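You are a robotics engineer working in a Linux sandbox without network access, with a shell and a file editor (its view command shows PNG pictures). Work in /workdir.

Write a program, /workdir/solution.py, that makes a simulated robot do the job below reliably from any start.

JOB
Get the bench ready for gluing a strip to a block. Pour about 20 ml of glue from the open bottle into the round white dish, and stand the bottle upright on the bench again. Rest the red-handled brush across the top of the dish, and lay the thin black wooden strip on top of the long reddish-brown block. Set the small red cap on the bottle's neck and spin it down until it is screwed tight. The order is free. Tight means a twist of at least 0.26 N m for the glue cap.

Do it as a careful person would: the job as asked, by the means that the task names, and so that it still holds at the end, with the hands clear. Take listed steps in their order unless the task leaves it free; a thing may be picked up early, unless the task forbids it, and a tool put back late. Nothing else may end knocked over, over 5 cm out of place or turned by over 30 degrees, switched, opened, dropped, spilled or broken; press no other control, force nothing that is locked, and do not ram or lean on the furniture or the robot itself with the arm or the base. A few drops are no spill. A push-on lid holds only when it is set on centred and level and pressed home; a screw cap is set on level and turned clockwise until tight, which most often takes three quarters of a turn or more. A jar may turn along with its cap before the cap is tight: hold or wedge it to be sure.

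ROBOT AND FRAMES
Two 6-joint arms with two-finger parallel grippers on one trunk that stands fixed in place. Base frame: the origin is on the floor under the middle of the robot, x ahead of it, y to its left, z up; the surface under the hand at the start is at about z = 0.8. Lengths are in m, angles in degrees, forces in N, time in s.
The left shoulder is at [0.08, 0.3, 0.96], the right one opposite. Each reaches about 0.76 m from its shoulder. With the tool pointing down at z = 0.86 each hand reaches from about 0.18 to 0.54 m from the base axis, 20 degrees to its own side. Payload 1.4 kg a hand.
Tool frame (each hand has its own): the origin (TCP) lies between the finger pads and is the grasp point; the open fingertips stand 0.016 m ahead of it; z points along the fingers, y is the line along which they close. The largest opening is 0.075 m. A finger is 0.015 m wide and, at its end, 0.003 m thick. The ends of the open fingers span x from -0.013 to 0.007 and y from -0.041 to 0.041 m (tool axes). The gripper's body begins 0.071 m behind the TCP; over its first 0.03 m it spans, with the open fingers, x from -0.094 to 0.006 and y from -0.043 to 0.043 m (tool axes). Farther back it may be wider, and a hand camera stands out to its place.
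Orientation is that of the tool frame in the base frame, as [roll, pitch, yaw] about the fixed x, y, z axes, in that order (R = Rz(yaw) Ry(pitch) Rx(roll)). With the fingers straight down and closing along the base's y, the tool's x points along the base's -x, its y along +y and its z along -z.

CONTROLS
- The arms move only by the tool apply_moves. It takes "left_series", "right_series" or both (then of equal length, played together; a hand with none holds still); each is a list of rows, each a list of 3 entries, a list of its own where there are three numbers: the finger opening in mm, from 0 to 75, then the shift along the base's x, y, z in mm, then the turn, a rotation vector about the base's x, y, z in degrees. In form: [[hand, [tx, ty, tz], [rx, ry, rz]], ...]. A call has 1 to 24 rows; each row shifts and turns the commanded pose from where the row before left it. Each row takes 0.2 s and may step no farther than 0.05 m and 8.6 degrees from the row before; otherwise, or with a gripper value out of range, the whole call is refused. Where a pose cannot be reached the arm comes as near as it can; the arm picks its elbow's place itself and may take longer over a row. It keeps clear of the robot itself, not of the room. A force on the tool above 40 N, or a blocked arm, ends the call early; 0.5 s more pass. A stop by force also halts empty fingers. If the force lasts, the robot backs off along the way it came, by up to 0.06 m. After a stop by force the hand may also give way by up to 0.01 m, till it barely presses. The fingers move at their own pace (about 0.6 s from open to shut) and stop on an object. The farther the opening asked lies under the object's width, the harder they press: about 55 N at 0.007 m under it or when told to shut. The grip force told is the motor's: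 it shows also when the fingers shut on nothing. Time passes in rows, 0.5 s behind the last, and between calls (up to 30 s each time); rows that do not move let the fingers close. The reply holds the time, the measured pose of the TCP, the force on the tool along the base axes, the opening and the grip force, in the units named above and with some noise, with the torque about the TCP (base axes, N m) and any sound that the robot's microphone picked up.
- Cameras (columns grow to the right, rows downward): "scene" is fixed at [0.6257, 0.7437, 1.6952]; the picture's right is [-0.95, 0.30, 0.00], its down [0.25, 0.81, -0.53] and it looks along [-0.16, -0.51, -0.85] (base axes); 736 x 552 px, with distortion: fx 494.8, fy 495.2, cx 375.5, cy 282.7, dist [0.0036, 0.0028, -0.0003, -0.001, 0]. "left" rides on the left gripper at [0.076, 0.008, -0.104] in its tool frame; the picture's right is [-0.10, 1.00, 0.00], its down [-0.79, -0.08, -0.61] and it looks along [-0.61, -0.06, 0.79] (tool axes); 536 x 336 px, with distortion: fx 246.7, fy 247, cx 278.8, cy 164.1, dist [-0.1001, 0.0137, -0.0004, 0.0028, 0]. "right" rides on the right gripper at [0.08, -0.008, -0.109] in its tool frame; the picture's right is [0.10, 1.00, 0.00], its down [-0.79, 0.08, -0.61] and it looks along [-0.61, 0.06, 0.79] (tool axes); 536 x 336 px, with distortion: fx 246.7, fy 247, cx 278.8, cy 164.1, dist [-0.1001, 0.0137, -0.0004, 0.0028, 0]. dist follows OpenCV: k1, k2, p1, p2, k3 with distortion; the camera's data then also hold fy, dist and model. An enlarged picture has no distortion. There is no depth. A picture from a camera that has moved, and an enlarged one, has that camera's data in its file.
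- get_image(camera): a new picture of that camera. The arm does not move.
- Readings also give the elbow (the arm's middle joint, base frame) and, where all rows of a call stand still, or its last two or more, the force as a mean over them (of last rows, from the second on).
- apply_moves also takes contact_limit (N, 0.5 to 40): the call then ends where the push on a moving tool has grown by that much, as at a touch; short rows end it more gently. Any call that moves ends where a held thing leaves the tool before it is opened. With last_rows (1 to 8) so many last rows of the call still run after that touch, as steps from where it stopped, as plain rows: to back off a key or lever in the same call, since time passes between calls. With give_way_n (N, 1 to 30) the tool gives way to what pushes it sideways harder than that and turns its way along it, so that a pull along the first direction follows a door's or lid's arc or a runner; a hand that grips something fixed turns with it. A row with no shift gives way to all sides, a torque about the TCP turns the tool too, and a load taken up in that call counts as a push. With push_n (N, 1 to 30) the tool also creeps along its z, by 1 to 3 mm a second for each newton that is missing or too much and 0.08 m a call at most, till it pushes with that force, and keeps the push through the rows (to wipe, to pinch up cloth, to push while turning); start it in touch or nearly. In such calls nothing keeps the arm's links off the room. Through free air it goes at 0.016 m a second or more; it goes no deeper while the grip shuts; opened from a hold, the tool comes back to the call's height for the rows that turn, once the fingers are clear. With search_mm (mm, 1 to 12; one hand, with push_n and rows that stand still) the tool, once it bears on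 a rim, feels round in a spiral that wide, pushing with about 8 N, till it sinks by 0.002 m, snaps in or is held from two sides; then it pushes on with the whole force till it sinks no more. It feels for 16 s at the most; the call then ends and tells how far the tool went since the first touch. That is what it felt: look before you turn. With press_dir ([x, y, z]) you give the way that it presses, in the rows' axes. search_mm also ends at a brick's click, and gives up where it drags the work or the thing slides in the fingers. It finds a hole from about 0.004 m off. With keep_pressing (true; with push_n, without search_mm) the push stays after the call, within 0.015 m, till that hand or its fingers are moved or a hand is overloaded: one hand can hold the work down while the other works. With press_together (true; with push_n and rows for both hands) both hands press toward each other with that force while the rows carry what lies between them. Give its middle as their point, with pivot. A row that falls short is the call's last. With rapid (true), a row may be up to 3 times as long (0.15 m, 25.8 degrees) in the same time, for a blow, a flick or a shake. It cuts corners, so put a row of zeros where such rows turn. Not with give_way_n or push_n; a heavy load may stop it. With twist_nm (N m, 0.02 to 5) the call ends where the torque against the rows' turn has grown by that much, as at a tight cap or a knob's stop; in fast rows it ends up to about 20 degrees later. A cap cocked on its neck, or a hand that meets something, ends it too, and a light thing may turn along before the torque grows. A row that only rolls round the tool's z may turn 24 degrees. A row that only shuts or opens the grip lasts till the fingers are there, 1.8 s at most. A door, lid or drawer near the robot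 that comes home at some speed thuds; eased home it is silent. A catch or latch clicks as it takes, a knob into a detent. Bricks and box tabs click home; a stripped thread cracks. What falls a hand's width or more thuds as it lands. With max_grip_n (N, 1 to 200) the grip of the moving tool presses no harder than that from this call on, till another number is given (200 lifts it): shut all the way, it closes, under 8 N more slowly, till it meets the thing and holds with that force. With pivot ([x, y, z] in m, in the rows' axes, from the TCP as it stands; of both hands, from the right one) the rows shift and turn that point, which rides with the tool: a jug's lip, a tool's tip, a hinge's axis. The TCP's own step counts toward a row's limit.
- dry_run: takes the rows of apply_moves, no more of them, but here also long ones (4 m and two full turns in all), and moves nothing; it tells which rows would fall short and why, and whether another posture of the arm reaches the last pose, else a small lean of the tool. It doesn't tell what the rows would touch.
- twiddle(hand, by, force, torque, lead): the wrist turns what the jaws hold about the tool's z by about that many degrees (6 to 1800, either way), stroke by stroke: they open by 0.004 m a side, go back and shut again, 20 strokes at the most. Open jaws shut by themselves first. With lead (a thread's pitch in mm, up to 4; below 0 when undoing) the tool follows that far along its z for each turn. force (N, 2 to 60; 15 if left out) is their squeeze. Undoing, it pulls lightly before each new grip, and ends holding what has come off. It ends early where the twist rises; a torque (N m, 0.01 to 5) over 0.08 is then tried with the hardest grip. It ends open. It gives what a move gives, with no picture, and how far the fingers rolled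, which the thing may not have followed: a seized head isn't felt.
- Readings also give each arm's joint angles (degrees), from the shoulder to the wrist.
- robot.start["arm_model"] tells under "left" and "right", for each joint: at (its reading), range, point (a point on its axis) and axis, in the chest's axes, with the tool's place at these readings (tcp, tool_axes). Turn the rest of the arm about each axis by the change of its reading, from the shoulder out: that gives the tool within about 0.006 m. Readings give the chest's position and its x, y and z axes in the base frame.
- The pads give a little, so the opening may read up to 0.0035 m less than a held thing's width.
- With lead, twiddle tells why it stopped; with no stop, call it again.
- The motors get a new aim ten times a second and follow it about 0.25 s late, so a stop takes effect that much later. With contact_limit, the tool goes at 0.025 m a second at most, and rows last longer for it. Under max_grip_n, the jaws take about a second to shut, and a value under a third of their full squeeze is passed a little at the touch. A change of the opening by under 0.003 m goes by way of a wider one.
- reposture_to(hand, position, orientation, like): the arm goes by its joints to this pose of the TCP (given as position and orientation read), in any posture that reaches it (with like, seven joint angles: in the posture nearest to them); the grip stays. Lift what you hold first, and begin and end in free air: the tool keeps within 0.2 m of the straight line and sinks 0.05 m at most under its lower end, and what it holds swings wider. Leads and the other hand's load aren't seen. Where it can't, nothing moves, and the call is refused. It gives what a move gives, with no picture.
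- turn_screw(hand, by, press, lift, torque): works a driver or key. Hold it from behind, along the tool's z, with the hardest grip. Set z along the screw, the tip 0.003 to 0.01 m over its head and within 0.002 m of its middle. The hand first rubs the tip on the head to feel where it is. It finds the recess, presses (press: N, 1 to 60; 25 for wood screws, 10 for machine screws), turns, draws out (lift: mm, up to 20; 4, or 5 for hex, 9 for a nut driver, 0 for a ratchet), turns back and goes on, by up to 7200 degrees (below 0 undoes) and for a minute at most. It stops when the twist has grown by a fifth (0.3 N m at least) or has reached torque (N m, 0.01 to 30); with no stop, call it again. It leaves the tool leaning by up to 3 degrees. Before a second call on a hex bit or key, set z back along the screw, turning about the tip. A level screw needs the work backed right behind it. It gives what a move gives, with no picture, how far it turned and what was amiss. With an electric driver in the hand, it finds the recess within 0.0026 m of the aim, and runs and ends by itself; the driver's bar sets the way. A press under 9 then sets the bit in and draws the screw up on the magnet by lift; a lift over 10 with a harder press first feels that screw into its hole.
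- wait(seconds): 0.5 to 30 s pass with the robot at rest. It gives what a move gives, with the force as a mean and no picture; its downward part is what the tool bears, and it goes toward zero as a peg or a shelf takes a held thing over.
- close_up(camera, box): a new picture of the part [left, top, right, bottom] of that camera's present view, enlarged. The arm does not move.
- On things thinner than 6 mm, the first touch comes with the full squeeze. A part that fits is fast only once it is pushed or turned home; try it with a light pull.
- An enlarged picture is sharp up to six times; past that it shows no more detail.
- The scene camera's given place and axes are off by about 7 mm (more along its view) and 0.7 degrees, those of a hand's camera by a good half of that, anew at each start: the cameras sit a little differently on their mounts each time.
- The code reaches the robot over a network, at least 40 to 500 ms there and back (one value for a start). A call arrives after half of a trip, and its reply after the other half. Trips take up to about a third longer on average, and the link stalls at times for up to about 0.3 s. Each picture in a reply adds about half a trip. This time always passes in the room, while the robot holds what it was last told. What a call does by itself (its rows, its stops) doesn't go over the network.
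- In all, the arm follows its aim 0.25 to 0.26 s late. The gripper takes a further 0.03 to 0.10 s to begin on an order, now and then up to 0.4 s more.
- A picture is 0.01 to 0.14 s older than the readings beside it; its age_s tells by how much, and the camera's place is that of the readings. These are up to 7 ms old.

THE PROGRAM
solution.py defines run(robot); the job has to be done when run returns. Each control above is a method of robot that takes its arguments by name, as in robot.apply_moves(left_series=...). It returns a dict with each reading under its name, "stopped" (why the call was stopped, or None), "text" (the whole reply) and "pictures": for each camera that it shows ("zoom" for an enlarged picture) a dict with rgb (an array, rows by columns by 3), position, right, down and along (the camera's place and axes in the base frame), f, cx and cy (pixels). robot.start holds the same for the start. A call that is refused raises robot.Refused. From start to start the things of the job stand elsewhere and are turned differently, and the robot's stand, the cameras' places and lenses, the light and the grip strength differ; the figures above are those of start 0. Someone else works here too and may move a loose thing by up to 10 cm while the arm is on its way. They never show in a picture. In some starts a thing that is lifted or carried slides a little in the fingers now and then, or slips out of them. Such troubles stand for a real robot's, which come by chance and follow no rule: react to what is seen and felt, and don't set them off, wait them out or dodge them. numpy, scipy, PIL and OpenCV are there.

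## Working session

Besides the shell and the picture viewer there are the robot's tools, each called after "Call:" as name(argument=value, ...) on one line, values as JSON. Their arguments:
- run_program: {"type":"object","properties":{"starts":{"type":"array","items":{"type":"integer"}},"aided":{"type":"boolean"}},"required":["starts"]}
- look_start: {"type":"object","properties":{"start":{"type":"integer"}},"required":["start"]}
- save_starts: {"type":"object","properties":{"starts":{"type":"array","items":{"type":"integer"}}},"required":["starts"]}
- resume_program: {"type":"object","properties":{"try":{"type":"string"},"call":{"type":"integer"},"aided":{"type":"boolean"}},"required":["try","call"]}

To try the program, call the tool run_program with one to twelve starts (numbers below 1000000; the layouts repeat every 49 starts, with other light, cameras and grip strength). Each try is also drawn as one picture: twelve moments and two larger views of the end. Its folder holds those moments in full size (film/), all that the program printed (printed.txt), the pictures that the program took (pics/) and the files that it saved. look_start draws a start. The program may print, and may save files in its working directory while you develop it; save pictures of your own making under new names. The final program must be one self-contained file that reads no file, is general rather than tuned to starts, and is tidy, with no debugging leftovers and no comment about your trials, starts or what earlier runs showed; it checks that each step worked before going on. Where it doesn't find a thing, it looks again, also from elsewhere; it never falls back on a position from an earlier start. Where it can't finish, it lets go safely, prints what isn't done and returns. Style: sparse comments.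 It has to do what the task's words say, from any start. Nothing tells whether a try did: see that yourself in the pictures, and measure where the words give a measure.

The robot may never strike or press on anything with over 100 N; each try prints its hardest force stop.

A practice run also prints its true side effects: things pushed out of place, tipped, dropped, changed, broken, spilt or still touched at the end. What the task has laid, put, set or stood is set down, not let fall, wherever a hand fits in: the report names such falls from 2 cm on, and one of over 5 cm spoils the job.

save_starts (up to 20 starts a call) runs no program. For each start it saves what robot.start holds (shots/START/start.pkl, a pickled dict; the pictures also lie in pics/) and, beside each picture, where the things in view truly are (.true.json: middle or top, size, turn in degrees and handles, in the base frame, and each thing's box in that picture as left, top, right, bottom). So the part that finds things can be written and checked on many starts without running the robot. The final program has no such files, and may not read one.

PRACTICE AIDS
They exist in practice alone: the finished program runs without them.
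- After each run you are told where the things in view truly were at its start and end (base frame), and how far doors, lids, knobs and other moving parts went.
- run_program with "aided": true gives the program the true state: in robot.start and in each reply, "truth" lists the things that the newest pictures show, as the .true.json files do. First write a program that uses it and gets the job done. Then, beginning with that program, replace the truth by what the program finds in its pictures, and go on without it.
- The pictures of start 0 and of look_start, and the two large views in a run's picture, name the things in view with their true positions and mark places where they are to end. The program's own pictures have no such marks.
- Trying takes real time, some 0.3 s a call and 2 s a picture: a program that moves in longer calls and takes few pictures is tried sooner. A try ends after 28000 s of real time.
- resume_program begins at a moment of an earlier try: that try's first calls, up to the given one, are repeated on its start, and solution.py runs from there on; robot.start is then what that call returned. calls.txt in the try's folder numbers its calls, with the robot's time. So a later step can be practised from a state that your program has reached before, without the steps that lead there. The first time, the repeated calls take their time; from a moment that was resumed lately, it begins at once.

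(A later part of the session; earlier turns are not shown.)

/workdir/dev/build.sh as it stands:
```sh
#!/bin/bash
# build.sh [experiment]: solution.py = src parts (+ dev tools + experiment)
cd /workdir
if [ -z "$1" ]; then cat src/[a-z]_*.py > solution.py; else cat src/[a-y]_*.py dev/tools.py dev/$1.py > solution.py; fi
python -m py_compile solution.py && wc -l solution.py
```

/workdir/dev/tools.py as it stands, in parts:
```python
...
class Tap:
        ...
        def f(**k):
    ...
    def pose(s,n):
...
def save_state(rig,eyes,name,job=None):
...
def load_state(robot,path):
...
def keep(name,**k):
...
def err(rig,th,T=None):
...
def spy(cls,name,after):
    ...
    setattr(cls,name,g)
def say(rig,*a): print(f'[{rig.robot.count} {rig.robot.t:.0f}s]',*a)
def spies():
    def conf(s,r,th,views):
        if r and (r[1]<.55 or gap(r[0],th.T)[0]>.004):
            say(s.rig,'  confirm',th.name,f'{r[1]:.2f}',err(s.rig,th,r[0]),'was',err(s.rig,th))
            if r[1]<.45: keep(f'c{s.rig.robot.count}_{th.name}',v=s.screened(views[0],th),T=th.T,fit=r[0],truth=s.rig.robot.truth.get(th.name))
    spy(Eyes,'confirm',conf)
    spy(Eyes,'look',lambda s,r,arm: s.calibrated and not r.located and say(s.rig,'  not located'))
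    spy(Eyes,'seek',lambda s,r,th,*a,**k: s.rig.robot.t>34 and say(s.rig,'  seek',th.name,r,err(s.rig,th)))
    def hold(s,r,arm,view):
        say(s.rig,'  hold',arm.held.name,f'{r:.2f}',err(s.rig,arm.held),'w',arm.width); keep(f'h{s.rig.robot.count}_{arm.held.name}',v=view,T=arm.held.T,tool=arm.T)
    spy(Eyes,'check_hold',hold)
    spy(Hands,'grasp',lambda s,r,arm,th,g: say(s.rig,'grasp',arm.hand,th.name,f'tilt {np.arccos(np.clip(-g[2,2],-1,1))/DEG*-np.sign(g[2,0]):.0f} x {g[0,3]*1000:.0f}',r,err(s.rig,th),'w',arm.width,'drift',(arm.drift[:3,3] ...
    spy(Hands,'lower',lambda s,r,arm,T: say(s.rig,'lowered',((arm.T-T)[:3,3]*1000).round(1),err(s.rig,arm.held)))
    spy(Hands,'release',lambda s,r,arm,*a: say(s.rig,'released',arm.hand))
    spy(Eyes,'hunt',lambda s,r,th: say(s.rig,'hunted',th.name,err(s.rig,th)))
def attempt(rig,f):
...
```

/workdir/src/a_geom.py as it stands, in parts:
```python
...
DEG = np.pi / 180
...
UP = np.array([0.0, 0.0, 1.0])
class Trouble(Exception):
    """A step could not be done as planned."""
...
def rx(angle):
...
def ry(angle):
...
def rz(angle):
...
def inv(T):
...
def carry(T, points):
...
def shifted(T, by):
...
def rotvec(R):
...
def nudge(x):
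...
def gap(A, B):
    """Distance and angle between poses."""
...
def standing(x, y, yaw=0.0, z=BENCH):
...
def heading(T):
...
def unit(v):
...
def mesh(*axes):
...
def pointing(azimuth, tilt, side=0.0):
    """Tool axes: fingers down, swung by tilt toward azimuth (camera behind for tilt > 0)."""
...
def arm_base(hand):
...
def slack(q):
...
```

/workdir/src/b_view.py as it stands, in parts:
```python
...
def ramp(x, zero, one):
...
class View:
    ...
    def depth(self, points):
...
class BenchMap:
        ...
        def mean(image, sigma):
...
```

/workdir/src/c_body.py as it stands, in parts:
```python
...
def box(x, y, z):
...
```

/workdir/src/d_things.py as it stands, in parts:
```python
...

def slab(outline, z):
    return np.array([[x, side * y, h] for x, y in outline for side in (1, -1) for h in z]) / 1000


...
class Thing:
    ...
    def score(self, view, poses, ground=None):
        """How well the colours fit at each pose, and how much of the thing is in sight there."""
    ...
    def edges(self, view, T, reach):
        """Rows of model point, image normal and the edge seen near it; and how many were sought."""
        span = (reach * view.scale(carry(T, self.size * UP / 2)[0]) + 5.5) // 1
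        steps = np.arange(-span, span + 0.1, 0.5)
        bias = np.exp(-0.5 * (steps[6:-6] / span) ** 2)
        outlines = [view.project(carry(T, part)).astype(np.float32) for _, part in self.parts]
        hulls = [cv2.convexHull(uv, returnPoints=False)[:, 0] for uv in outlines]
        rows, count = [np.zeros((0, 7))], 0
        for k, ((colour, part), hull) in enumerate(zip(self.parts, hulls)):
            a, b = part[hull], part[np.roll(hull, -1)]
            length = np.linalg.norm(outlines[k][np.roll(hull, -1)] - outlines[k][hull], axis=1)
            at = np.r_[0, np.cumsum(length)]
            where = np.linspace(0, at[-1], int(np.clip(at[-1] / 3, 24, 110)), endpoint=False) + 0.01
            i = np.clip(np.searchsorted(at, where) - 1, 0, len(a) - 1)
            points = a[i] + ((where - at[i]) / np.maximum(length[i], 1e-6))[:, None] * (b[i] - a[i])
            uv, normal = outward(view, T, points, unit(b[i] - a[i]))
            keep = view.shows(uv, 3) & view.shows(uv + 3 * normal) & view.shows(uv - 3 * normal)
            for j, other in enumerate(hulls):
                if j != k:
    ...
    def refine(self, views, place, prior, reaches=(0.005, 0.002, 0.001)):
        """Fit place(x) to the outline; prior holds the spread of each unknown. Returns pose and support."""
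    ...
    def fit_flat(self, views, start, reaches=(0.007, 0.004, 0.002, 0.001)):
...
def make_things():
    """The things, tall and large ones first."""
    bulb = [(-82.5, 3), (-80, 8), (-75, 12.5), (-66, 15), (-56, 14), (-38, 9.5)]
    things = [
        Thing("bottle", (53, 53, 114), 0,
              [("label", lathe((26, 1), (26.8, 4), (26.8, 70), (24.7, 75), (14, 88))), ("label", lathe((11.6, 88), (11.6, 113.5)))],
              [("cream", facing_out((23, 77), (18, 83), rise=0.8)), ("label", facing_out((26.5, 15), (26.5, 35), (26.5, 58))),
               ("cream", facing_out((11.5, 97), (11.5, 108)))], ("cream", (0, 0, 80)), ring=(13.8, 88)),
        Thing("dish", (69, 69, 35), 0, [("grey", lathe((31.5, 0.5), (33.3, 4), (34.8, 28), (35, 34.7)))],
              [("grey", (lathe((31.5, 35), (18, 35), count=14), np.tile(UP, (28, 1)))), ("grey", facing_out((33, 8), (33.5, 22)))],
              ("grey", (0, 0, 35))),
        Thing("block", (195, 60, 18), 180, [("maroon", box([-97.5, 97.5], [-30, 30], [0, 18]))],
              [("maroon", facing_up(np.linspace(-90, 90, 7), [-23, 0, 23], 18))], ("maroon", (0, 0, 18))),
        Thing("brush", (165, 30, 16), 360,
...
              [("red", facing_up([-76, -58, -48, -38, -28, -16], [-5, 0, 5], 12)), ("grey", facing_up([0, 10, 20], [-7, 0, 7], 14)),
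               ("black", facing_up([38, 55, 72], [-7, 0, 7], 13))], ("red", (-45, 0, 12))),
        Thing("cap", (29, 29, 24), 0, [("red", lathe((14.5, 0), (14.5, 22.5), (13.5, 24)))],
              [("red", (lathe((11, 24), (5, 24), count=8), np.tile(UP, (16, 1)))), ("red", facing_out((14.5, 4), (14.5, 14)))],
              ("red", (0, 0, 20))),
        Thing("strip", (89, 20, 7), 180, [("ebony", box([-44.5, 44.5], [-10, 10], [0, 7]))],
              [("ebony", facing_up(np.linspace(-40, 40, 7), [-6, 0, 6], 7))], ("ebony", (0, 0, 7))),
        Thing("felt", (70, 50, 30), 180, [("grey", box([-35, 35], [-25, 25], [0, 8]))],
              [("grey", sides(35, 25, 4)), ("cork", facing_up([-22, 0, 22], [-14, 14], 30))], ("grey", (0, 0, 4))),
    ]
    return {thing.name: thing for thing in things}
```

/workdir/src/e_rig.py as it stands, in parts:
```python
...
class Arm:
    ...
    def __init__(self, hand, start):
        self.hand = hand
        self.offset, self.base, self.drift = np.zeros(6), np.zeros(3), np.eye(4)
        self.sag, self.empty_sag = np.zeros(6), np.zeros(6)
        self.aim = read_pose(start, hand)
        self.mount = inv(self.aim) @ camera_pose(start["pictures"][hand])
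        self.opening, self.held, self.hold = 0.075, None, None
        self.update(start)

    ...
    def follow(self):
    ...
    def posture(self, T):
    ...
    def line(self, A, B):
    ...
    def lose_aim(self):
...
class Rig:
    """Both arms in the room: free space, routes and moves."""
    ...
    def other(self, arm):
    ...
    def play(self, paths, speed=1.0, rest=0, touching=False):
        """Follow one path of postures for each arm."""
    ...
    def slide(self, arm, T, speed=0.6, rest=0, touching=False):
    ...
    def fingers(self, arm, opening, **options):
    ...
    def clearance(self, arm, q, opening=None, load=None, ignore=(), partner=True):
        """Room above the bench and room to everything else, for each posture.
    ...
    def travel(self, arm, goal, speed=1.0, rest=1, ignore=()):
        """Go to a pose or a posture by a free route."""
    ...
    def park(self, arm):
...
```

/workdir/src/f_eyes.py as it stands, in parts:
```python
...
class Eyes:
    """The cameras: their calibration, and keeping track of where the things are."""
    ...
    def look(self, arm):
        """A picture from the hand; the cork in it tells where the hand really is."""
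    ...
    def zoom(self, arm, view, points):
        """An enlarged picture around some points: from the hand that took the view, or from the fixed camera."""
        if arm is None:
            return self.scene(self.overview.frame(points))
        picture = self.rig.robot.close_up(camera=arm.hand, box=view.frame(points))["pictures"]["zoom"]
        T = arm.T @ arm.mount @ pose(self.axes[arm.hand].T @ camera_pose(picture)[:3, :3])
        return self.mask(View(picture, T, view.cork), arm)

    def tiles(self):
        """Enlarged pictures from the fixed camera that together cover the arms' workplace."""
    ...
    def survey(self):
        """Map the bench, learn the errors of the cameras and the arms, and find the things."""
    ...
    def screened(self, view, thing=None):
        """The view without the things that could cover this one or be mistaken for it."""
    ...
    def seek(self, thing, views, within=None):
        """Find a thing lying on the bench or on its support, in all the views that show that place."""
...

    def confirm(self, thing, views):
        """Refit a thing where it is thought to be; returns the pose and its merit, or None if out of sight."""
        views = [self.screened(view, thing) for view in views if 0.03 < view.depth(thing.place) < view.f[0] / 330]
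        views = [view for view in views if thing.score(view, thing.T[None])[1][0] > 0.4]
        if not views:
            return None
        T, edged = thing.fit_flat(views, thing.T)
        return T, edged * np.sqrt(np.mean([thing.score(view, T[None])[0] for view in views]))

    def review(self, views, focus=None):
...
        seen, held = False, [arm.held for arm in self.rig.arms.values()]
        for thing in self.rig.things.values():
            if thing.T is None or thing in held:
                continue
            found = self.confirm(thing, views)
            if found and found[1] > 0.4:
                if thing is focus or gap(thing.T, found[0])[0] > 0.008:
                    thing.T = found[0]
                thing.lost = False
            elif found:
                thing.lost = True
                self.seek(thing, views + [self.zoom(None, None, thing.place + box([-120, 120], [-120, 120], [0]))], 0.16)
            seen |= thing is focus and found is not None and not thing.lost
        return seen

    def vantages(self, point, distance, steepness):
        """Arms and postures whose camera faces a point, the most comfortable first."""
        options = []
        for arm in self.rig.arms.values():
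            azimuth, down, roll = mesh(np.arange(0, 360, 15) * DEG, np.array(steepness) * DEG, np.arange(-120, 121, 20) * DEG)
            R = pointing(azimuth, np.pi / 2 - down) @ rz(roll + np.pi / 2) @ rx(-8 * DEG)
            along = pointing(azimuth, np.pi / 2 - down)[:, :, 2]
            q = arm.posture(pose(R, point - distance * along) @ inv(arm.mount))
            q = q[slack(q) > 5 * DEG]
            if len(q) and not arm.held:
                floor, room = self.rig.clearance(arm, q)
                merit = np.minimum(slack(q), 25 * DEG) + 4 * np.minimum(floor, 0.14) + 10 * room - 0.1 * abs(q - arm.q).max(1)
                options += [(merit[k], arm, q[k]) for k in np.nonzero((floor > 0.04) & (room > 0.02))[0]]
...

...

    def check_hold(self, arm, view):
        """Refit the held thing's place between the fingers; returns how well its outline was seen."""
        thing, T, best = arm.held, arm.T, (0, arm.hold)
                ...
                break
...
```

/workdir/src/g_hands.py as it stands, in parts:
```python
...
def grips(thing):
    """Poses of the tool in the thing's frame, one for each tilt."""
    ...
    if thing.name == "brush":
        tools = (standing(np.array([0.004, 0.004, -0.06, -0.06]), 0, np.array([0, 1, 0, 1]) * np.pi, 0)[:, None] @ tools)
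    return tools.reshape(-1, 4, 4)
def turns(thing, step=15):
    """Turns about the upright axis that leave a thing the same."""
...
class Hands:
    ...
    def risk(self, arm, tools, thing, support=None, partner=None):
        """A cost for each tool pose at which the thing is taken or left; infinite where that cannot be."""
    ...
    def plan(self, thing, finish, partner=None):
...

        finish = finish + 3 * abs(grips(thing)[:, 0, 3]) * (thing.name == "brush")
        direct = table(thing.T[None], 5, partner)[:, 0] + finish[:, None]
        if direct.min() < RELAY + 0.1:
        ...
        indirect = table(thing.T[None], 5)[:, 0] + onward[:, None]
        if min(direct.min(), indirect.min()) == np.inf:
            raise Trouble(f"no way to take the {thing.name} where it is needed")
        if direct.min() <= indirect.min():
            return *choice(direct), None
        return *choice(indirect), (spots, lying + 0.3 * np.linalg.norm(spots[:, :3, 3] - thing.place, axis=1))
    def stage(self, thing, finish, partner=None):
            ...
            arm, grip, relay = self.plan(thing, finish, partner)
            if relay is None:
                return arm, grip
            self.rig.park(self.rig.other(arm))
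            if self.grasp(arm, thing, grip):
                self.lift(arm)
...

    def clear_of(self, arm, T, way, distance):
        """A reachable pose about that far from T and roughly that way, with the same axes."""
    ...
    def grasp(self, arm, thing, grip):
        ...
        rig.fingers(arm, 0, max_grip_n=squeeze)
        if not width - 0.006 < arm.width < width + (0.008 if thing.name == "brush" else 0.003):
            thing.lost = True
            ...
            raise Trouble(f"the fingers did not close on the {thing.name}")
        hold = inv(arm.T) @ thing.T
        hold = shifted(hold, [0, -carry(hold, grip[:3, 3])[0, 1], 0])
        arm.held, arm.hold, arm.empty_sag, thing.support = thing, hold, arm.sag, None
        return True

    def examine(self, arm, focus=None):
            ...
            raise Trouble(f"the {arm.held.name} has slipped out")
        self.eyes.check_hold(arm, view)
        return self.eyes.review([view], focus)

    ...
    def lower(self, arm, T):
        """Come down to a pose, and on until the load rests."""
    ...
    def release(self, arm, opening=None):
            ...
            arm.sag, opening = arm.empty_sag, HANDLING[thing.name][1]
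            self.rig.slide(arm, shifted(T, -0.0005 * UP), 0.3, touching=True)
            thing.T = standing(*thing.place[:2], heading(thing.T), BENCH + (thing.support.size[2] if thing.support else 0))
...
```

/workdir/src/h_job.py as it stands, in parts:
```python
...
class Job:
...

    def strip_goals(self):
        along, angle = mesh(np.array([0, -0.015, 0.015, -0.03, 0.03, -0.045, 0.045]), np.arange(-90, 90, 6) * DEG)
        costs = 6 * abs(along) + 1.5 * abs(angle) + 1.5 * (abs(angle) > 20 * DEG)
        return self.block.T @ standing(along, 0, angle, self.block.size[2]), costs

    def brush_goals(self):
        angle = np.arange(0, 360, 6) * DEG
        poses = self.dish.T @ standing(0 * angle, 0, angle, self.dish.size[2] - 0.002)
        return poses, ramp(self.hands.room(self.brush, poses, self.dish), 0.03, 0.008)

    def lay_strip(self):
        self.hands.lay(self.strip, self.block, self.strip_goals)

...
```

View /tmp/v.png

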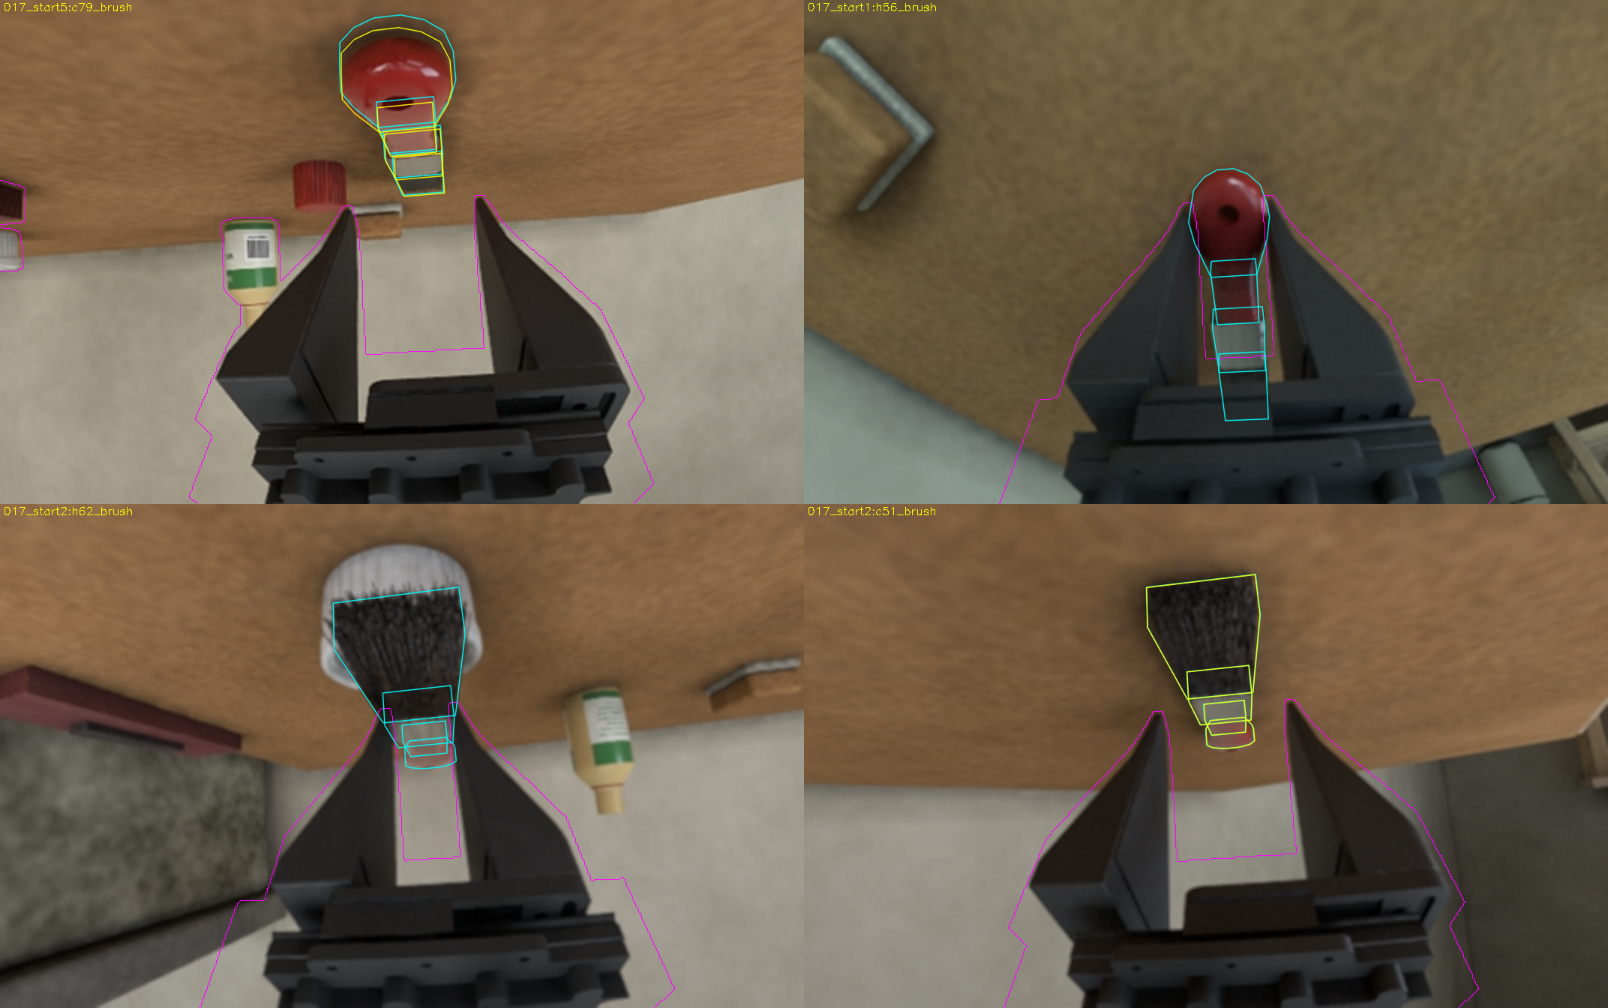

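```bash
cd /workdir; cat > dev/x10.py <<'E'
def run(robot):
    rig,eyes=load_state(robot,'/workdir/runs/016_start1/state_survey.pkl'); tap=rig.robot
    for a in rig.arms.values(): a.lose_aim()
    for n,steeps in (('brush',(12,88)),('strip',(15,88)),('cap',(12,)),('felt',(25,)),('dish',(20,45,70))):
        th=rig.things[n]; c=carry(th.T,th.size*UP/2)[0]
        for st in steeps:
            best=None
            for arm in rig.arms.values():
                az,roll=mesh(heading(th.T)+np.arange(0,360,10)*DEG if th.round or st>60 or n=='felt' else heading(th.T)+np.array([90,270,80,100,260,280])*DEG,np.arange(0,360,15)*DEG)
                P=pointing(az,np.pi/2-st*DEG)
                for d in (.14,.17,.2):
                    q=arm.posture(pose(P@rz(roll)@rx(-12*DEG),c-d*P[:,:,2])@inv(arm.mount)); q=q[slack(q)>4*DEG]
                    if len(q):
                        fl,room=rig.clearance(arm,q,partner=False); m=np.minimum(fl,.03)+np.minimum(room,.03)+slack(q)*.02-d*.1; m[(fl<.012)|(room<.012)]=-9
                        if best is None or m.max()>best[0]: best=m.max(),arm,q[m.argmax()]
            if best is None or best[0]<-1: print('none',n,st); continue
            _,arm,q=best
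            try: rig.park(rig.other(arm)); rig.travel(arm,q,rest=3)
            except Trouble as e: print(e); continue
            v=eyes.look(arm); z=eyes.zoom(arm,v,carry(th.T,th.skin*1.15)); keep(f's{st}_{n}',v=z,w=v,T=th.T); print(n,st,v.located)
E
dev/build.sh x10
```

```text
1623 solution.py
```

Call:
resume_program(try="016_start1", call=21, aided=true)

```text
start 1: the program ran to its end; ended at 102 s after 34 calls; force stops 0; side effects: none; picture: runs/018_start1/film.png
truly, at the start (base frame, m): glue bottle middle [0.423, 0.109, 0.857], turned 100.0 degrees; glue dish middle [0.639, -0.141, 0.817], turned -142.0 degrees; cork-faced assembly bench top [0.54, 0.07, 0.8], turned -180.0 degrees; glue brush middle [0.545, 0.365, 0.808], turned 62.0 degrees; ebony strip middle [0.388, -0.087, 0.803], turned 82.0 degrees; mahogany block middle [0.379, -0.267, 0.809], turned -96.0 degrees; glue cap middle [0.469, 0.17, 0.812], turned -180.0 degrees; felt buffing block middle [0.639, 0.19, 0.815], turned -180.0 degrees
truly, at the end (base frame, m): glue bottle middle [0.423, 0.109, 0.857], turned 100.0 degrees; glue dish middle [0.639, -0.141, 0.817], turned -142.0 degrees; cork-faced assembly bench top [0.54, 0.07, 0.8], turned -180.0 degrees; glue brush middle [0.545, 0.365, 0.808], turned 62.0 degrees; ebony strip middle [0.388, -0.087, 0.803], turned 82.0 degrees; mahogany block middle [0.379, -0.267, 0.809], turned -96.0 degrees; felt buffing block middle [0.639, 0.19, 0.815], turned -180.0 degrees; glue cap middle [0.469, 0.17, 0.812], turned -180.0 degrees
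brush 12 True
brush 88 True
strip 15 True
strip 88 True
cap 12 True
felt 25 True
dish 20 True
dish 45 True
dish 70 True
```

```bash
cd /workdir/dev; python cv.py 2 018_start1:s12_brush 018_start1:s88_brush 018_start1:s15_strip 018_start1:s12_cap 018_start1:s25_felt 018_start1:s45_dish
```

```text
(no output)
```

View /tmp/v.png

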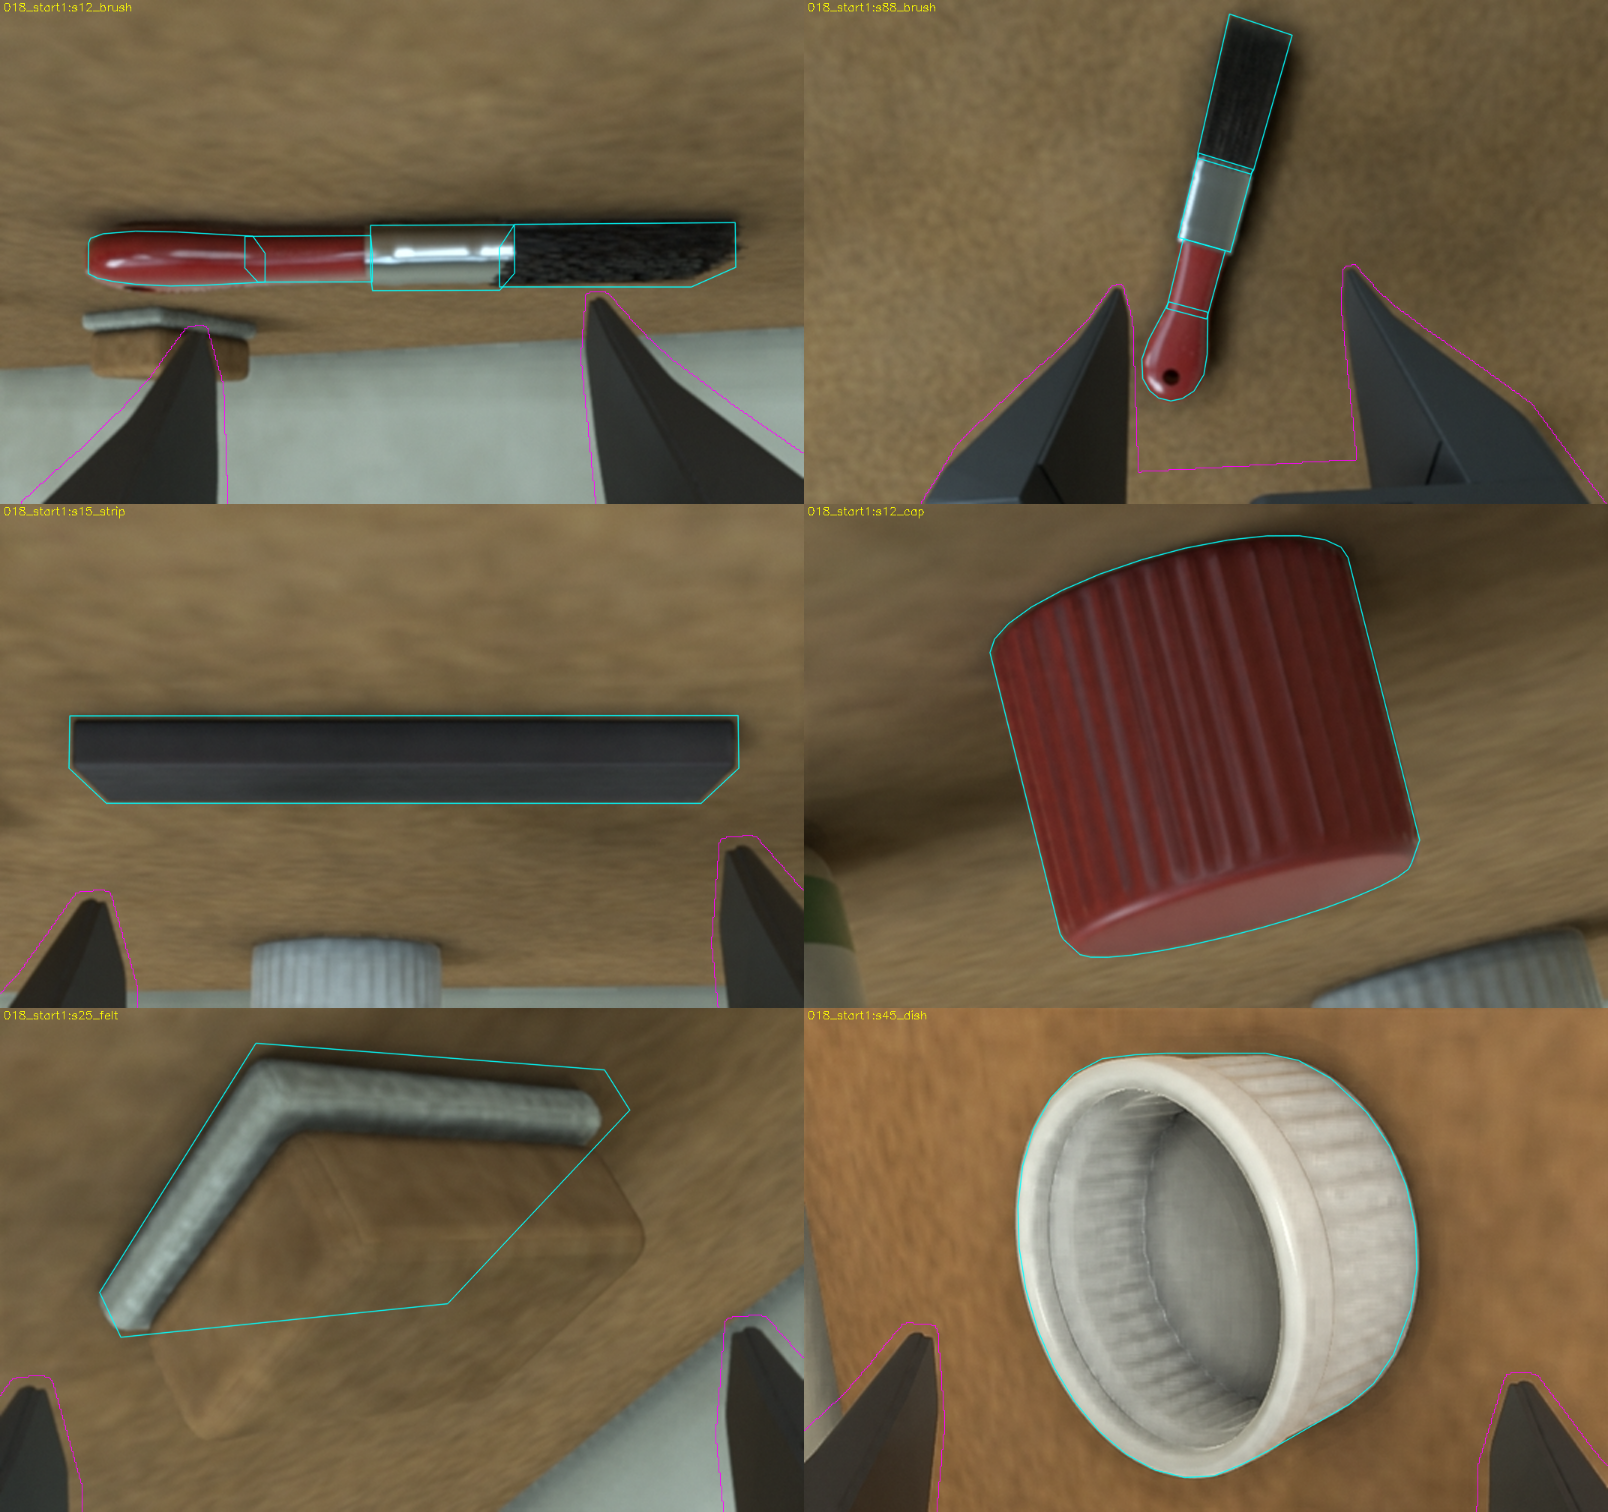

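```bash
cd /workdir; python - <<'E'
p='src/d_things.py'; s=open(p).read()
s=s.replace('''def slab(outline, z):
    return np.array([[x, side * y, h] for x, y in outline for side in (1, -1) for h in z]) / 1000
''','''def slab(outline, *layers):
    """A shape symmetric about z = 8 mm; each layer is a half thickness and how far it stays inside the outline."""
    start = outline[0][0]
    return np.array([[max(x, start + inset * (start < -80)), side * max(y - inset, 0), 8 + way * half]
                     for x, y in outline for half, inset in layers for side in (1, -1) for way in (1, -1)]) / 1000
''')
s=s.replace('''[("red", slab(bulb, [4, 12])), ("red", slab([(-40, 9.5), (-8, 9.7)], [4, 12])),
               ("grey", slab([(-8, 12), (28, 12)], [2, 14])), ("black", slab([(28, 12.5), (82.5, 13.4)], [2, 13]))],''',
'''[("red", slab(bulb, (1.5, 0), (5, 3), (6.5, 8))), ("red", slab([(-40, 9.5), (-8, 9.5)], (2, 0), (5, 2.5))),
               ("grey", slab([(-8, 12), (28, 12)], (3, 0), (6, 2.5))),
               ("black", np.vstack([slab([(28, 12.3), (76, 13.3)], (3, 0), (5.5, 2)), slab([(82.5, 13)], (2, 0))]))],''')
s=s.replace('box([-44.5, 44.5], [-10, 10], [0, 7])','box([-44.2, 44.2], [-9.7, 9.7], [0, 6.9])')
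s=s.replace('[("grey", box([-35, 35], [-25, 25], [0, 8]))],','[("grey", box([-34, 34], [-24, 24], [1, 7])), (None, box([-33, 33], [-23, 23], [7, 30]))],')
s=s.replace('''            a, b = part[hull], part[np.roll(hull, -1)]
''','''            if colour is None:
                continue
            a, b = part[hull], part[np.roll(hull, -1)]
''')
open(p,'w').write(s)

p='src/f_eyes.py'; s=open(p).read()
a=s.index('    def confirm('); b=s.index('    def vantages(')
s=s[:a]+'''    def confirm(self, thing, views):
        """Refit a thing where it is thought to be: its pose, how outline and colours fit; None if out of sight."""
        views = [self.screened(view, thing) for view in views if 0.03 < view.depth(thing.place) < view.f[0] / 400]
        views = [view for view in views if thing.score(view, thing.T[None])[1][0] > 0.4]
        if not views:
            return None
        T, edged = thing.fit_flat(views, thing.T)
        return T, edged, np.mean([thing.score(view, T[None])[0] for view in views])

    def review(self, views, focus=None):
        """Check the things in sight and look for those that have left their place; True if the focus is seen."""
        seen, held = False, [arm.held for arm in self.rig.arms.values()]
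        for thing in self.rig.things.values():
            if thing.T is None or thing in held:
                continue
            steep = [view for view in views if thing is focus or unit(view.T[:3, 3] - thing.place)[2] > 0.4]
            found = self.confirm(thing, steep)
            if found is None:
                continue
            T, edged, fit = found
            thing.lost = fit < 0.35 or edged * fit < 0.2
            if thing.lost:
                self.seek(thing, views + [self.zoom(None, None, thing.place + box([-120, 120], [-120, 120], [0]))], 0.16)
            elif edged > 0.45 and (thing is focus or gap(thing.T, T)[0] > 0.008):
                thing.T = T
            seen |= thing is focus and not thing.lost
        return seen

'''+s[b:]
a=s.index('    def check_hold(')
s=s[:a]+'''    def in_hand(self, arm, view, guess):
        """Where the held thing appears in the tool's frame, and how well its outline was seen."""
        thing, T, best = arm.held, arm.T, (guess, 0)
        for slid in (0, 0.008, 0.016):
            start = inv(T) @ shifted(T @ guess, -slid * UP)
            fitted, edged = thing.refine([view], lambda x: T @ nudge(x) @ start,
                                         np.array([0.005, 0.001, 0.005, 0.02, 0.15, 0.02]), (0.006, 0.003, 0.002, 0.001))
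            if edged > best[1]:
                best = inv(T) @ fitted, edged
            if edged > 0.65:
                break
        return best
'''
open(p,'w').write(s)

p='src/e_rig.py'; s=open(p).read()
s=s.replace("self.opening, self.held, self.hold = 0.075, None, None","self.opening, self.held, self.hold, self.hold_bias = 0.075, None, None, None")
open(p,'w').write(s)

p='src/g_hands.py'; s=open(p).read()
s=s.replace("(standing(np.array([0.004, 0.004, -0.06, -0.06]), 0, np.array([0, 1, 0, 1]) * np.pi, 0)[:, None] @ tools)","standing(np.array([0.006, 0.006]), 0, np.array([0, np.pi]), 0)[:, None] @ tools")
s=s.replace('''        finish = finish + 3 * abs(grips(thing)[:, 0, 3]) * (thing.name == "brush")
''','')
s=s.replace("width + (0.008 if thing.name == \"brush\" else 0.003):","width + 0.003:")
s=s.replace('''        if min(direct.min(), indirect.min()) == np.inf:
            raise''','''        if min(direct.min(), indirect.min()) == np.inf:
            if onward.min() < np.inf and not thing.round:
                return None, None, None
            raise''')
s=s.replace('''            if relay is None:
                return arm, grip
            self.rig.park(self.rig.other(arm))
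''','''            if arm is None:
                self.pull_in(thing)
                continue
            if relay is None:
                return arm, grip
            self.rig.park(self.rig.other(arm))
''')
s=s.replace('''    def clear_of(self''','''    def pull_in(self, thing):
        """Slide a flat thing that no grip reaches to a better place, under the shut fingertips."""
        rig, planned, options = self.rig, thing.T, []
        way, length = mesh(np.arange(0, 360, 20) * DEG, [0.04, 0.07, 0.1, 0.13])
        shifts = length[:, None] * rz(way)[:, :, 0]
        passed = shifted(thing.T, np.linspace(0.25, 1, 4)[:, None, None] * shifts)
        free = (self.room(thing, passed.reshape(-1, 4, 4)).reshape(4, -1) > 0.006).all(0)
        shifts = shifts[free & (passed[-1, :, :2, 3] > rig.low + 0.04).all(1)]
        tools = shifted(thing.T, shifts)[:, None, None] @ turns(thing)[:, None] @ grips(thing)
        after = np.min([self.risk(arm, tools, thing).min((1, 2)) for arm in self.arms], 0)
        R = pointing(*mesh(np.arange(0, 360, 10) * DEG, np.array([0, 20, 35, 45, 52, 56]) * DEG))
        touches = pose(R, thing.place + (thing.size[2] - 0.001) * UP - R @ [0.006, 0, 0.016])
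        for arm in self.arms:
            nearer = np.linalg.norm(thing.place + shifts - arm_base(arm.hand), axis=1)
            costs = self.risk(arm, touches, thing) + self.risk(arm, shifted(touches, shifts[:, None]), thing)
            costs += (np.minimum(after, 3 + 5 * nearer) + 3 * np.linalg.norm(shifts, axis=1))[:, None]
            k, t = np.unravel_index(np.argmin(costs), costs.shape)
            options.append((costs[k, t], arm, touches[t], shifts[k]))
        cost, arm, T, shift = min(options, key=lambda option: option[0])
        if cost == np.inf:
            raise Trouble(f"the {thing.name} is out of reach")
        rig.park(rig.other(arm))
        rig.fingers(arm, 0.006)
        rig.travel(arm, self.clear_of(arm, T, UP, 0.035), rest=2)
        if self.eyes.review([self.eyes.look(arm)], thing) and gap(planned, thing.T)[0] < 0.012:
            T = shifted(T, thing.place - planned[:3, 3])
            self.lower(arm, T)
            rig.slide(arm, shifted(T, -0.009 * UP), 0.2, touching=True)
            rig.play({arm: arm.line(shifted(T, -0.009 * UP), shifted(T, shift - 0.009 * UP))}, 0.25, 1, touching=True)
            thing.T = shifted(thing.T, (arm.T - T)[:3, 3] * [1, 1, 0])
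            rig.slide(arm, self.clear_of(arm, arm.T, UP, 0.06), 0.4, rest=2)
            self.eyes.review([self.eyes.look(arm)], thing)

    def clear_of(self''')
s=s.replace('''        hold = inv(arm.T) @ thing.T
        hold = shifted(hold, [0, -carry(hold, grip[:3, 3])[0, 1], 0])
        arm.held, arm.hold, arm.empty_sag, thing.support = thing, hold, arm.sag, None
        return True
''','''        view = eyes.look(arm)
        thing.T = shifted(thing.T, arm.T[:3, 1] * [1, 1, 0] * -carry(inv(arm.T) @ thing.T, grip[:3, 3])[0, 1])
        eyes.review([view], thing)
        arm.held, arm.hold, arm.empty_sag, thing.support = thing, inv(arm.T) @ thing.T, arm.sag, None
        arm.hold_bias = inv(arm.hold) @ eyes.in_hand(arm, view, arm.hold)[0]
        return True
''')
s=s.replace('''        self.eyes.check_hold(arm, view)
''','''        seen, edged = self.eyes.in_hand(arm, view, arm.hold @ arm.hold_bias)
        if edged > 0.45:
            arm.hold = seen @ inv(arm.hold_bias)
            arm.follow()
''')
s=s.replace("self.rig.slide(arm, shifted(T, -0.0005 * UP), 0.3, touching=True)","self.rig.slide(arm, shifted(T, (0.002 if thing.support else -0.0005) * UP), 0.3, touching=True)")
open(p,'w').write(s)

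p='src/h_job.py'; s=open(p).read()
a=s.index('    def strip_goals'); b=s.index('    def lay_strip')
s=s[:a]+'''    def strip_goals(self):
        along, angle, pitch = mesh([0, -0.02, 0.02, -0.04, 0.04], np.arange(-90, 90, 9) * DEG, np.array([0, -10, 10]) * DEG)
        poses = self.block.T @ standing(along, 0, angle, self.block.size[2] + 0.044 * abs(pitch)) @ pose(ry(pitch))
        return poses, 6 * abs(along) + 1.5 * abs(angle) + 1.5 * (abs(angle) > 20 * DEG) + 8 * abs(pitch)

    def brush_goals(self):
        angle, along, pitch = mesh(np.arange(0, 360, 8) * DEG, [0, -0.008, 0.008], np.array([0, -11, 11]) * DEG)
        poses = self.dish.T @ standing(0 * angle, 0, angle, 0.033 + 0.035 * abs(pitch)) @ pose(ry(pitch))
        poses = poses @ standing(along, 0, 0, 0)
        return poses, ramp(self.hands.room(self.brush, poses, self.dish), 0.03, 0.008) + 40 * abs(along) + 8 * abs(pitch)

'''+s[b:]
open(p,'w').write(s)

p='dev/tools.py'; s=open(p).read()
s=s.replace('''if r and (r[1]<.55 or gap(r[0],th.T)[0]>.004):
            say(s.rig,'  confirm',th.name,f'{r[1]:.2f}',err(s.rig,th,r[0]),'was',err(s.rig,th))
            if r[1]<.45:''','''if r and (r[1]<.5 or r[2]<.5 or gap(r[0],th.T)[0]>.006):
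            say(s.rig,'  confirm',th.name,f'{r[1]:.2f} {r[2]:.2f}',err(s.rig,th,r[0]),'was',err(s.rig,th))
            if r[1]*r[2]<.3:''')
s=s.replace('''    def hold(s,r,arm,view):
        say(s.rig,'  hold',arm.held.name,f'{r:.2f}',err(s.rig,arm.held),'w',arm.width); keep(f'h{s.rig.robot.count}_{arm.held.name}',v=view,T=arm.held.T,tool=arm.T)
    spy(Eyes,'check_hold',hold)''','''    def hold(s,r,arm,view,guess):
        d=inv(guess)@r[0]; say(s.rig,'  hold',arm.held.name,f'{r[1]:.2f}','change',(d[:3,3]*1000).round(1),(rotvec(d[:3,:3])/DEG).round(),'belief',err(s.rig,arm.held,arm.T@arm.hold),'w',arm.width); keep(f'h{s.rig.robot.count}_{arm.held.name}',v=view,T=arm.T@guess,fit=arm.T@r[0],tool=arm.T)
    spy(Eyes,'in_hand',hold)
    spy(Hands,'pull_in',lambda s,r,th: say(s.rig,'pulled',th.name,th.place,err(s.rig,th)))''')
s=s.replace("((arm.T-T)[:3,3]*1000).round(1),err(s.rig,arm.held)))","((arm.T-T)[:3,3]*1000).round(1),arm.held and err(s.rig,arm.held)))")
s=s.replace("def say(rig,*a): print(f'[{rig.robot.count} {rig.robot.t:.0f}s]',*a)","def say(rig,*a):\n    print(f'[{rig.robot.count} {rig.robot.t:.0f}s]',*a,file=open('log.txt','a'))\n    if a[0] in ('TROUBLE','DONE'): print(f'[{rig.robot.count}]',*a)")
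open(p,'w').write(s)
E
cat > dev/x9.py <<'E'
def run(robot):
    spies(); tap=Tap(robot); rig=Rig(tap); eyes=Eyes(rig); job=Job(rig,eyes)
    eyes.survey(); save_state(rig,eyes,'survey')
    if attempt(rig,job.rest_brush): attempt(rig,job.lay_strip)
E
dev/build.sh x9
```

```text
1657 solution.py
```

Call:
run_program(starts=[0,1,5,11,14,33], aided=true)

```text
start 0: the program ran to its end; ended at 154 s after 92 calls; force stops 0; side effects: none; picture: runs/019_start0/film.png
truly, at the start (base frame, m): glue bottle middle [0.593, 0.138, 0.857], turned 177.0 degrees; glue dish middle [0.521, 0.037, 0.817], turned 127.0 degrees; cork-faced assembly bench top [0.64, 0.07, 0.8], turned -180.0 degrees; glue brush middle [0.536, 0.54, 0.808], turned -64.0 degrees; ebony strip middle [0.518, 0.207, 0.803], turned -85.0 degrees; mahogany block middle [0.544, -0.076, 0.809], turned 1.0 degrees; glue cap middle [0.52, 0.323, 0.812], turned -180.0 degrees; felt buffing block middle [0.69, 0.343, 0.815], turned -180.0 degrees
truly, at the end (base frame, m): glue bottle middle [0.593, 0.138, 0.857], turned 177.0 degrees; glue dish middle [0.521, 0.037, 0.817], turned 127.0 degrees; cork-faced assembly bench top [0.64, 0.07, 0.8], turned -180.0 degrees; glue brush middle [0.527, 0.038, 0.842], turned -160.0 degrees; ebony strip middle [0.545, -0.077, 0.821], turned 1.0 degrees; mahogany block middle [0.544, -0.076, 0.809], turned 1.0 degrees; glue cap middle [0.52, 0.323, 0.812], turned -180.0 degrees
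state survey call 22 t 28.1
[68] DONE rest_brush
[92] DONE lay_strip

start 1: the program ran to its end; ended at 159 s after 94 calls; force stops 0; side effects: none; picture: runs/019_start1/film.png
truly, at the start (base frame, m): glue bottle middle [0.423, 0.109, 0.857], turned 100.0 degrees; glue dish middle [0.639, -0.141, 0.817], turned -142.0 degrees; cork-faced assembly bench top [0.54, 0.07, 0.8], turned -180.0 degrees; glue brush middle [0.545, 0.365, 0.808], turned 62.0 degrees; ebony strip middle [0.388, -0.087, 0.803], turned 82.0 degrees; mahogany block middle [0.379, -0.267, 0.809], turned -96.0 degrees; glue cap middle [0.469, 0.17, 0.812], turned -180.0 degrees; felt buffing block middle [0.639, 0.19, 0.815], turned -180.0 degrees
truly, at the end (base frame, m): glue bottle middle [0.423, 0.109, 0.857], turned 100.0 degrees; glue dish middle [0.639, -0.141, 0.817], turned -142.0 degrees; cork-faced assembly bench top [0.54, 0.07, 0.8], turned -180.0 degrees; glue brush middle [0.393, 0.278, 0.808], turned 58.0 degrees; ebony strip middle [0.388, -0.087, 0.803], turned 82.0 degrees; mahogany block middle [0.379, -0.267, 0.809], turned -96.0 degrees; glue cap middle [0.469, 0.17, 0.812], turned -180.0 degrees; felt buffing block middle [0.639, 0.19, 0.815], turned -180.0 degrees
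state survey call 21 t 28.6
[94] TROUBLE rest_brush the brush does not stay where it is seen

start 5: the program ran to its end; ended at 90 s after 69 calls; force stops 0; side effects: none; picture: runs/019_start5/film.png
truly, at the start (base frame, m): glue bottle middle [0.606, 0.102, 0.857], turned -17.0 degrees; glue dish middle [0.534, -0.16, 0.817], turned 3.0 degrees; cork-faced assembly bench top [0.54, 0.07, 0.8], turned -180.0 degrees; glue brush middle [0.382, 0.274, 0.808], turned 5.0 degrees; ebony strip middle [0.263, -0.071, 0.803], turned -97.0 degrees; mahogany block middle [0.362, -0.045, 0.809], turned -107.0 degrees; glue cap middle [0.42, 0.221, 0.812], turned -180.0 degrees; felt buffing block middle [0.59, 0.241, 0.815], turned -180.0 degrees
truly, at the end (base frame, m): glue bottle middle [0.606, 0.102, 0.857], turned -17.0 degrees; glue dish middle [0.534, -0.16, 0.817], turned 3.0 degrees; cork-faced assembly bench top [0.54, 0.07, 0.8], turned -180.0 degrees; glue brush middle [0.382, 0.274, 0.808], turned 5.0 degrees; ebony strip middle [0.263, -0.071, 0.803], turned -97.0 degrees; mahogany block middle [0.362, -0.045, 0.809], turned -107.0 degrees; glue cap middle [0.42, 0.221, 0.812], turned -180.0 degrees; felt buffing block middle [0.59, 0.241, 0.815], turned -180.0 degrees
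state survey call 19 t 24.6
[69] TROUBLE rest_brush the brush does not stay where it is seen

start 11: the program ran to its end; ended at 164 s after 95 calls; force stops 0; side effects: none; picture: runs/019_start11/film.png
truly, at the start (base frame, m): glue bottle middle [0.654, 0.099, 0.857], turned 96.0 degrees; glue dish middle [0.705, -0.041, 0.817], turned -46.0 degrees; cork-faced assembly bench top [0.64, 0.07, 0.8], turned -180.0 degrees; glue brush middle [0.743, 0.335, 0.808], turned -67.0 degrees; ebony strip middle [0.61, -0.003, 0.803], turned -60.0 degrees; mahogany block middle [0.645, -0.24, 0.809], turned -86.0 degrees; glue cap middle [0.631, 0.17, 0.812], turned -180.0 degrees; felt buffing block middle [0.801, 0.19, 0.815], turned -180.0 degrees
truly, at the end (base frame, m): glue bottle middle [0.654, 0.099, 0.857], turned 96.0 degrees; glue dish middle [0.705, -0.041, 0.817], turned -46.0 degrees; cork-faced assembly bench top [0.64, 0.07, 0.8], turned -180.0 degrees; glue brush middle [0.744, 0.336, 0.808], turned -67.0 degrees; ebony strip middle [0.61, -0.003, 0.803], turned -60.0 degrees; mahogany block middle [0.645, -0.24, 0.809], turned -86.0 degrees; glue cap middle [0.631, 0.17, 0.812], turned -180.0 degrees; felt buffing block middle [0.801, 0.19, 0.815], turned -180.0 degrees
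state survey call 19 t 24.9
[95] TROUBLE rest_brush the brush could not be brought within reach

start 14: the program ran to its end; ended at 156 s after 100 calls; force stops 0; side effects: none; picture: runs/019_start14/film.png
truly, at the start (base frame, m): glue bottle middle [0.62, 0.094, 0.857], turned 140.0 degrees; glue dish middle [0.659, -0.062, 0.817], turned 142.0 degrees; cork-faced assembly bench top [0.59, 0.02, 0.8], turned -180.0 degrees; glue brush middle [0.497, 0.488, 0.808], turned -46.0 degrees; ebony strip middle [0.299, 0.015, 0.803], turned 91.0 degrees; mahogany block middle [0.437, -0.052, 0.809], turned -149.0 degrees; glue cap middle [0.47, 0.29, 0.812], turned -180.0 degrees; felt buffing block middle [0.64, 0.31, 0.815], turned -180.0 degrees
truly, at the end (base frame, m): glue bottle middle [0.62, 0.094, 0.857], turned 140.0 degrees; glue dish middle [0.659, -0.062, 0.817], turned 142.0 degrees; cork-faced assembly bench top [0.59, 0.02, 0.8], turned -180.0 degrees; glue brush middle [0.659, -0.061, 0.842], turned -159.0 degrees; ebony strip middle [0.498, -0.017, 0.821], turned 30.0 degrees; mahogany block middle [0.437, -0.052, 0.809], turned -149.0 degrees; glue cap middle [0.47, 0.29, 0.812], turned -180.0 degrees; felt buffing block middle [0.64, 0.31, 0.815], turned -180.0 degrees
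state survey call 20 t 26.2
[76] DONE rest_brush
[100] DONE lay_strip

start 33: the program ran to its end; ended at 121 s after 86 calls; force stops 0; side effects: none; picture: runs/019_start33/film.png
truly, at the start (base frame, m): glue bottle middle [0.695, 0.059, 0.857], turned -146.0 degrees; glue dish middle [0.668, -0.177, 0.817], turned -91.0 degrees; cork-faced assembly bench top [0.64, 0.02, 0.8], turned -180.0 degrees; glue brush middle [0.699, 0.319, 0.808], turned 124.0 degrees; ebony strip middle [0.523, -0.059, 0.803], turned 156.0 degrees; mahogany block middle [0.511, -0.294, 0.809], turned 3.0 degrees; glue cap middle [0.581, 0.12, 0.812], turned -180.0 degrees; felt buffing block middle [0.751, 0.14, 0.815], turned -180.0 degrees
truly, at the end (base frame, m): glue bottle middle [0.695, 0.059, 0.857], turned -146.0 degrees; glue dish middle [0.668, -0.177, 0.817], turned -91.0 degrees; cork-faced assembly bench top [0.64, 0.02, 0.8], turned -180.0 degrees; glue brush middle [0.68, 0.319, 0.808], turned 127.0 degrees; ebony strip middle [0.523, -0.059, 0.803], turned 156.0 degrees; mahogany block middle [0.511, -0.294, 0.809], turned 3.0 degrees; glue cap middle [0.581, 0.12, 0.812], turned -180.0 degrees; felt buffing block middle [0.751, 0.14, 0.815], turned -180.0 degrees
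state survey call 20 t 25.1
[86] TROUBLE rest_brush the brush could not be brought within reach
```

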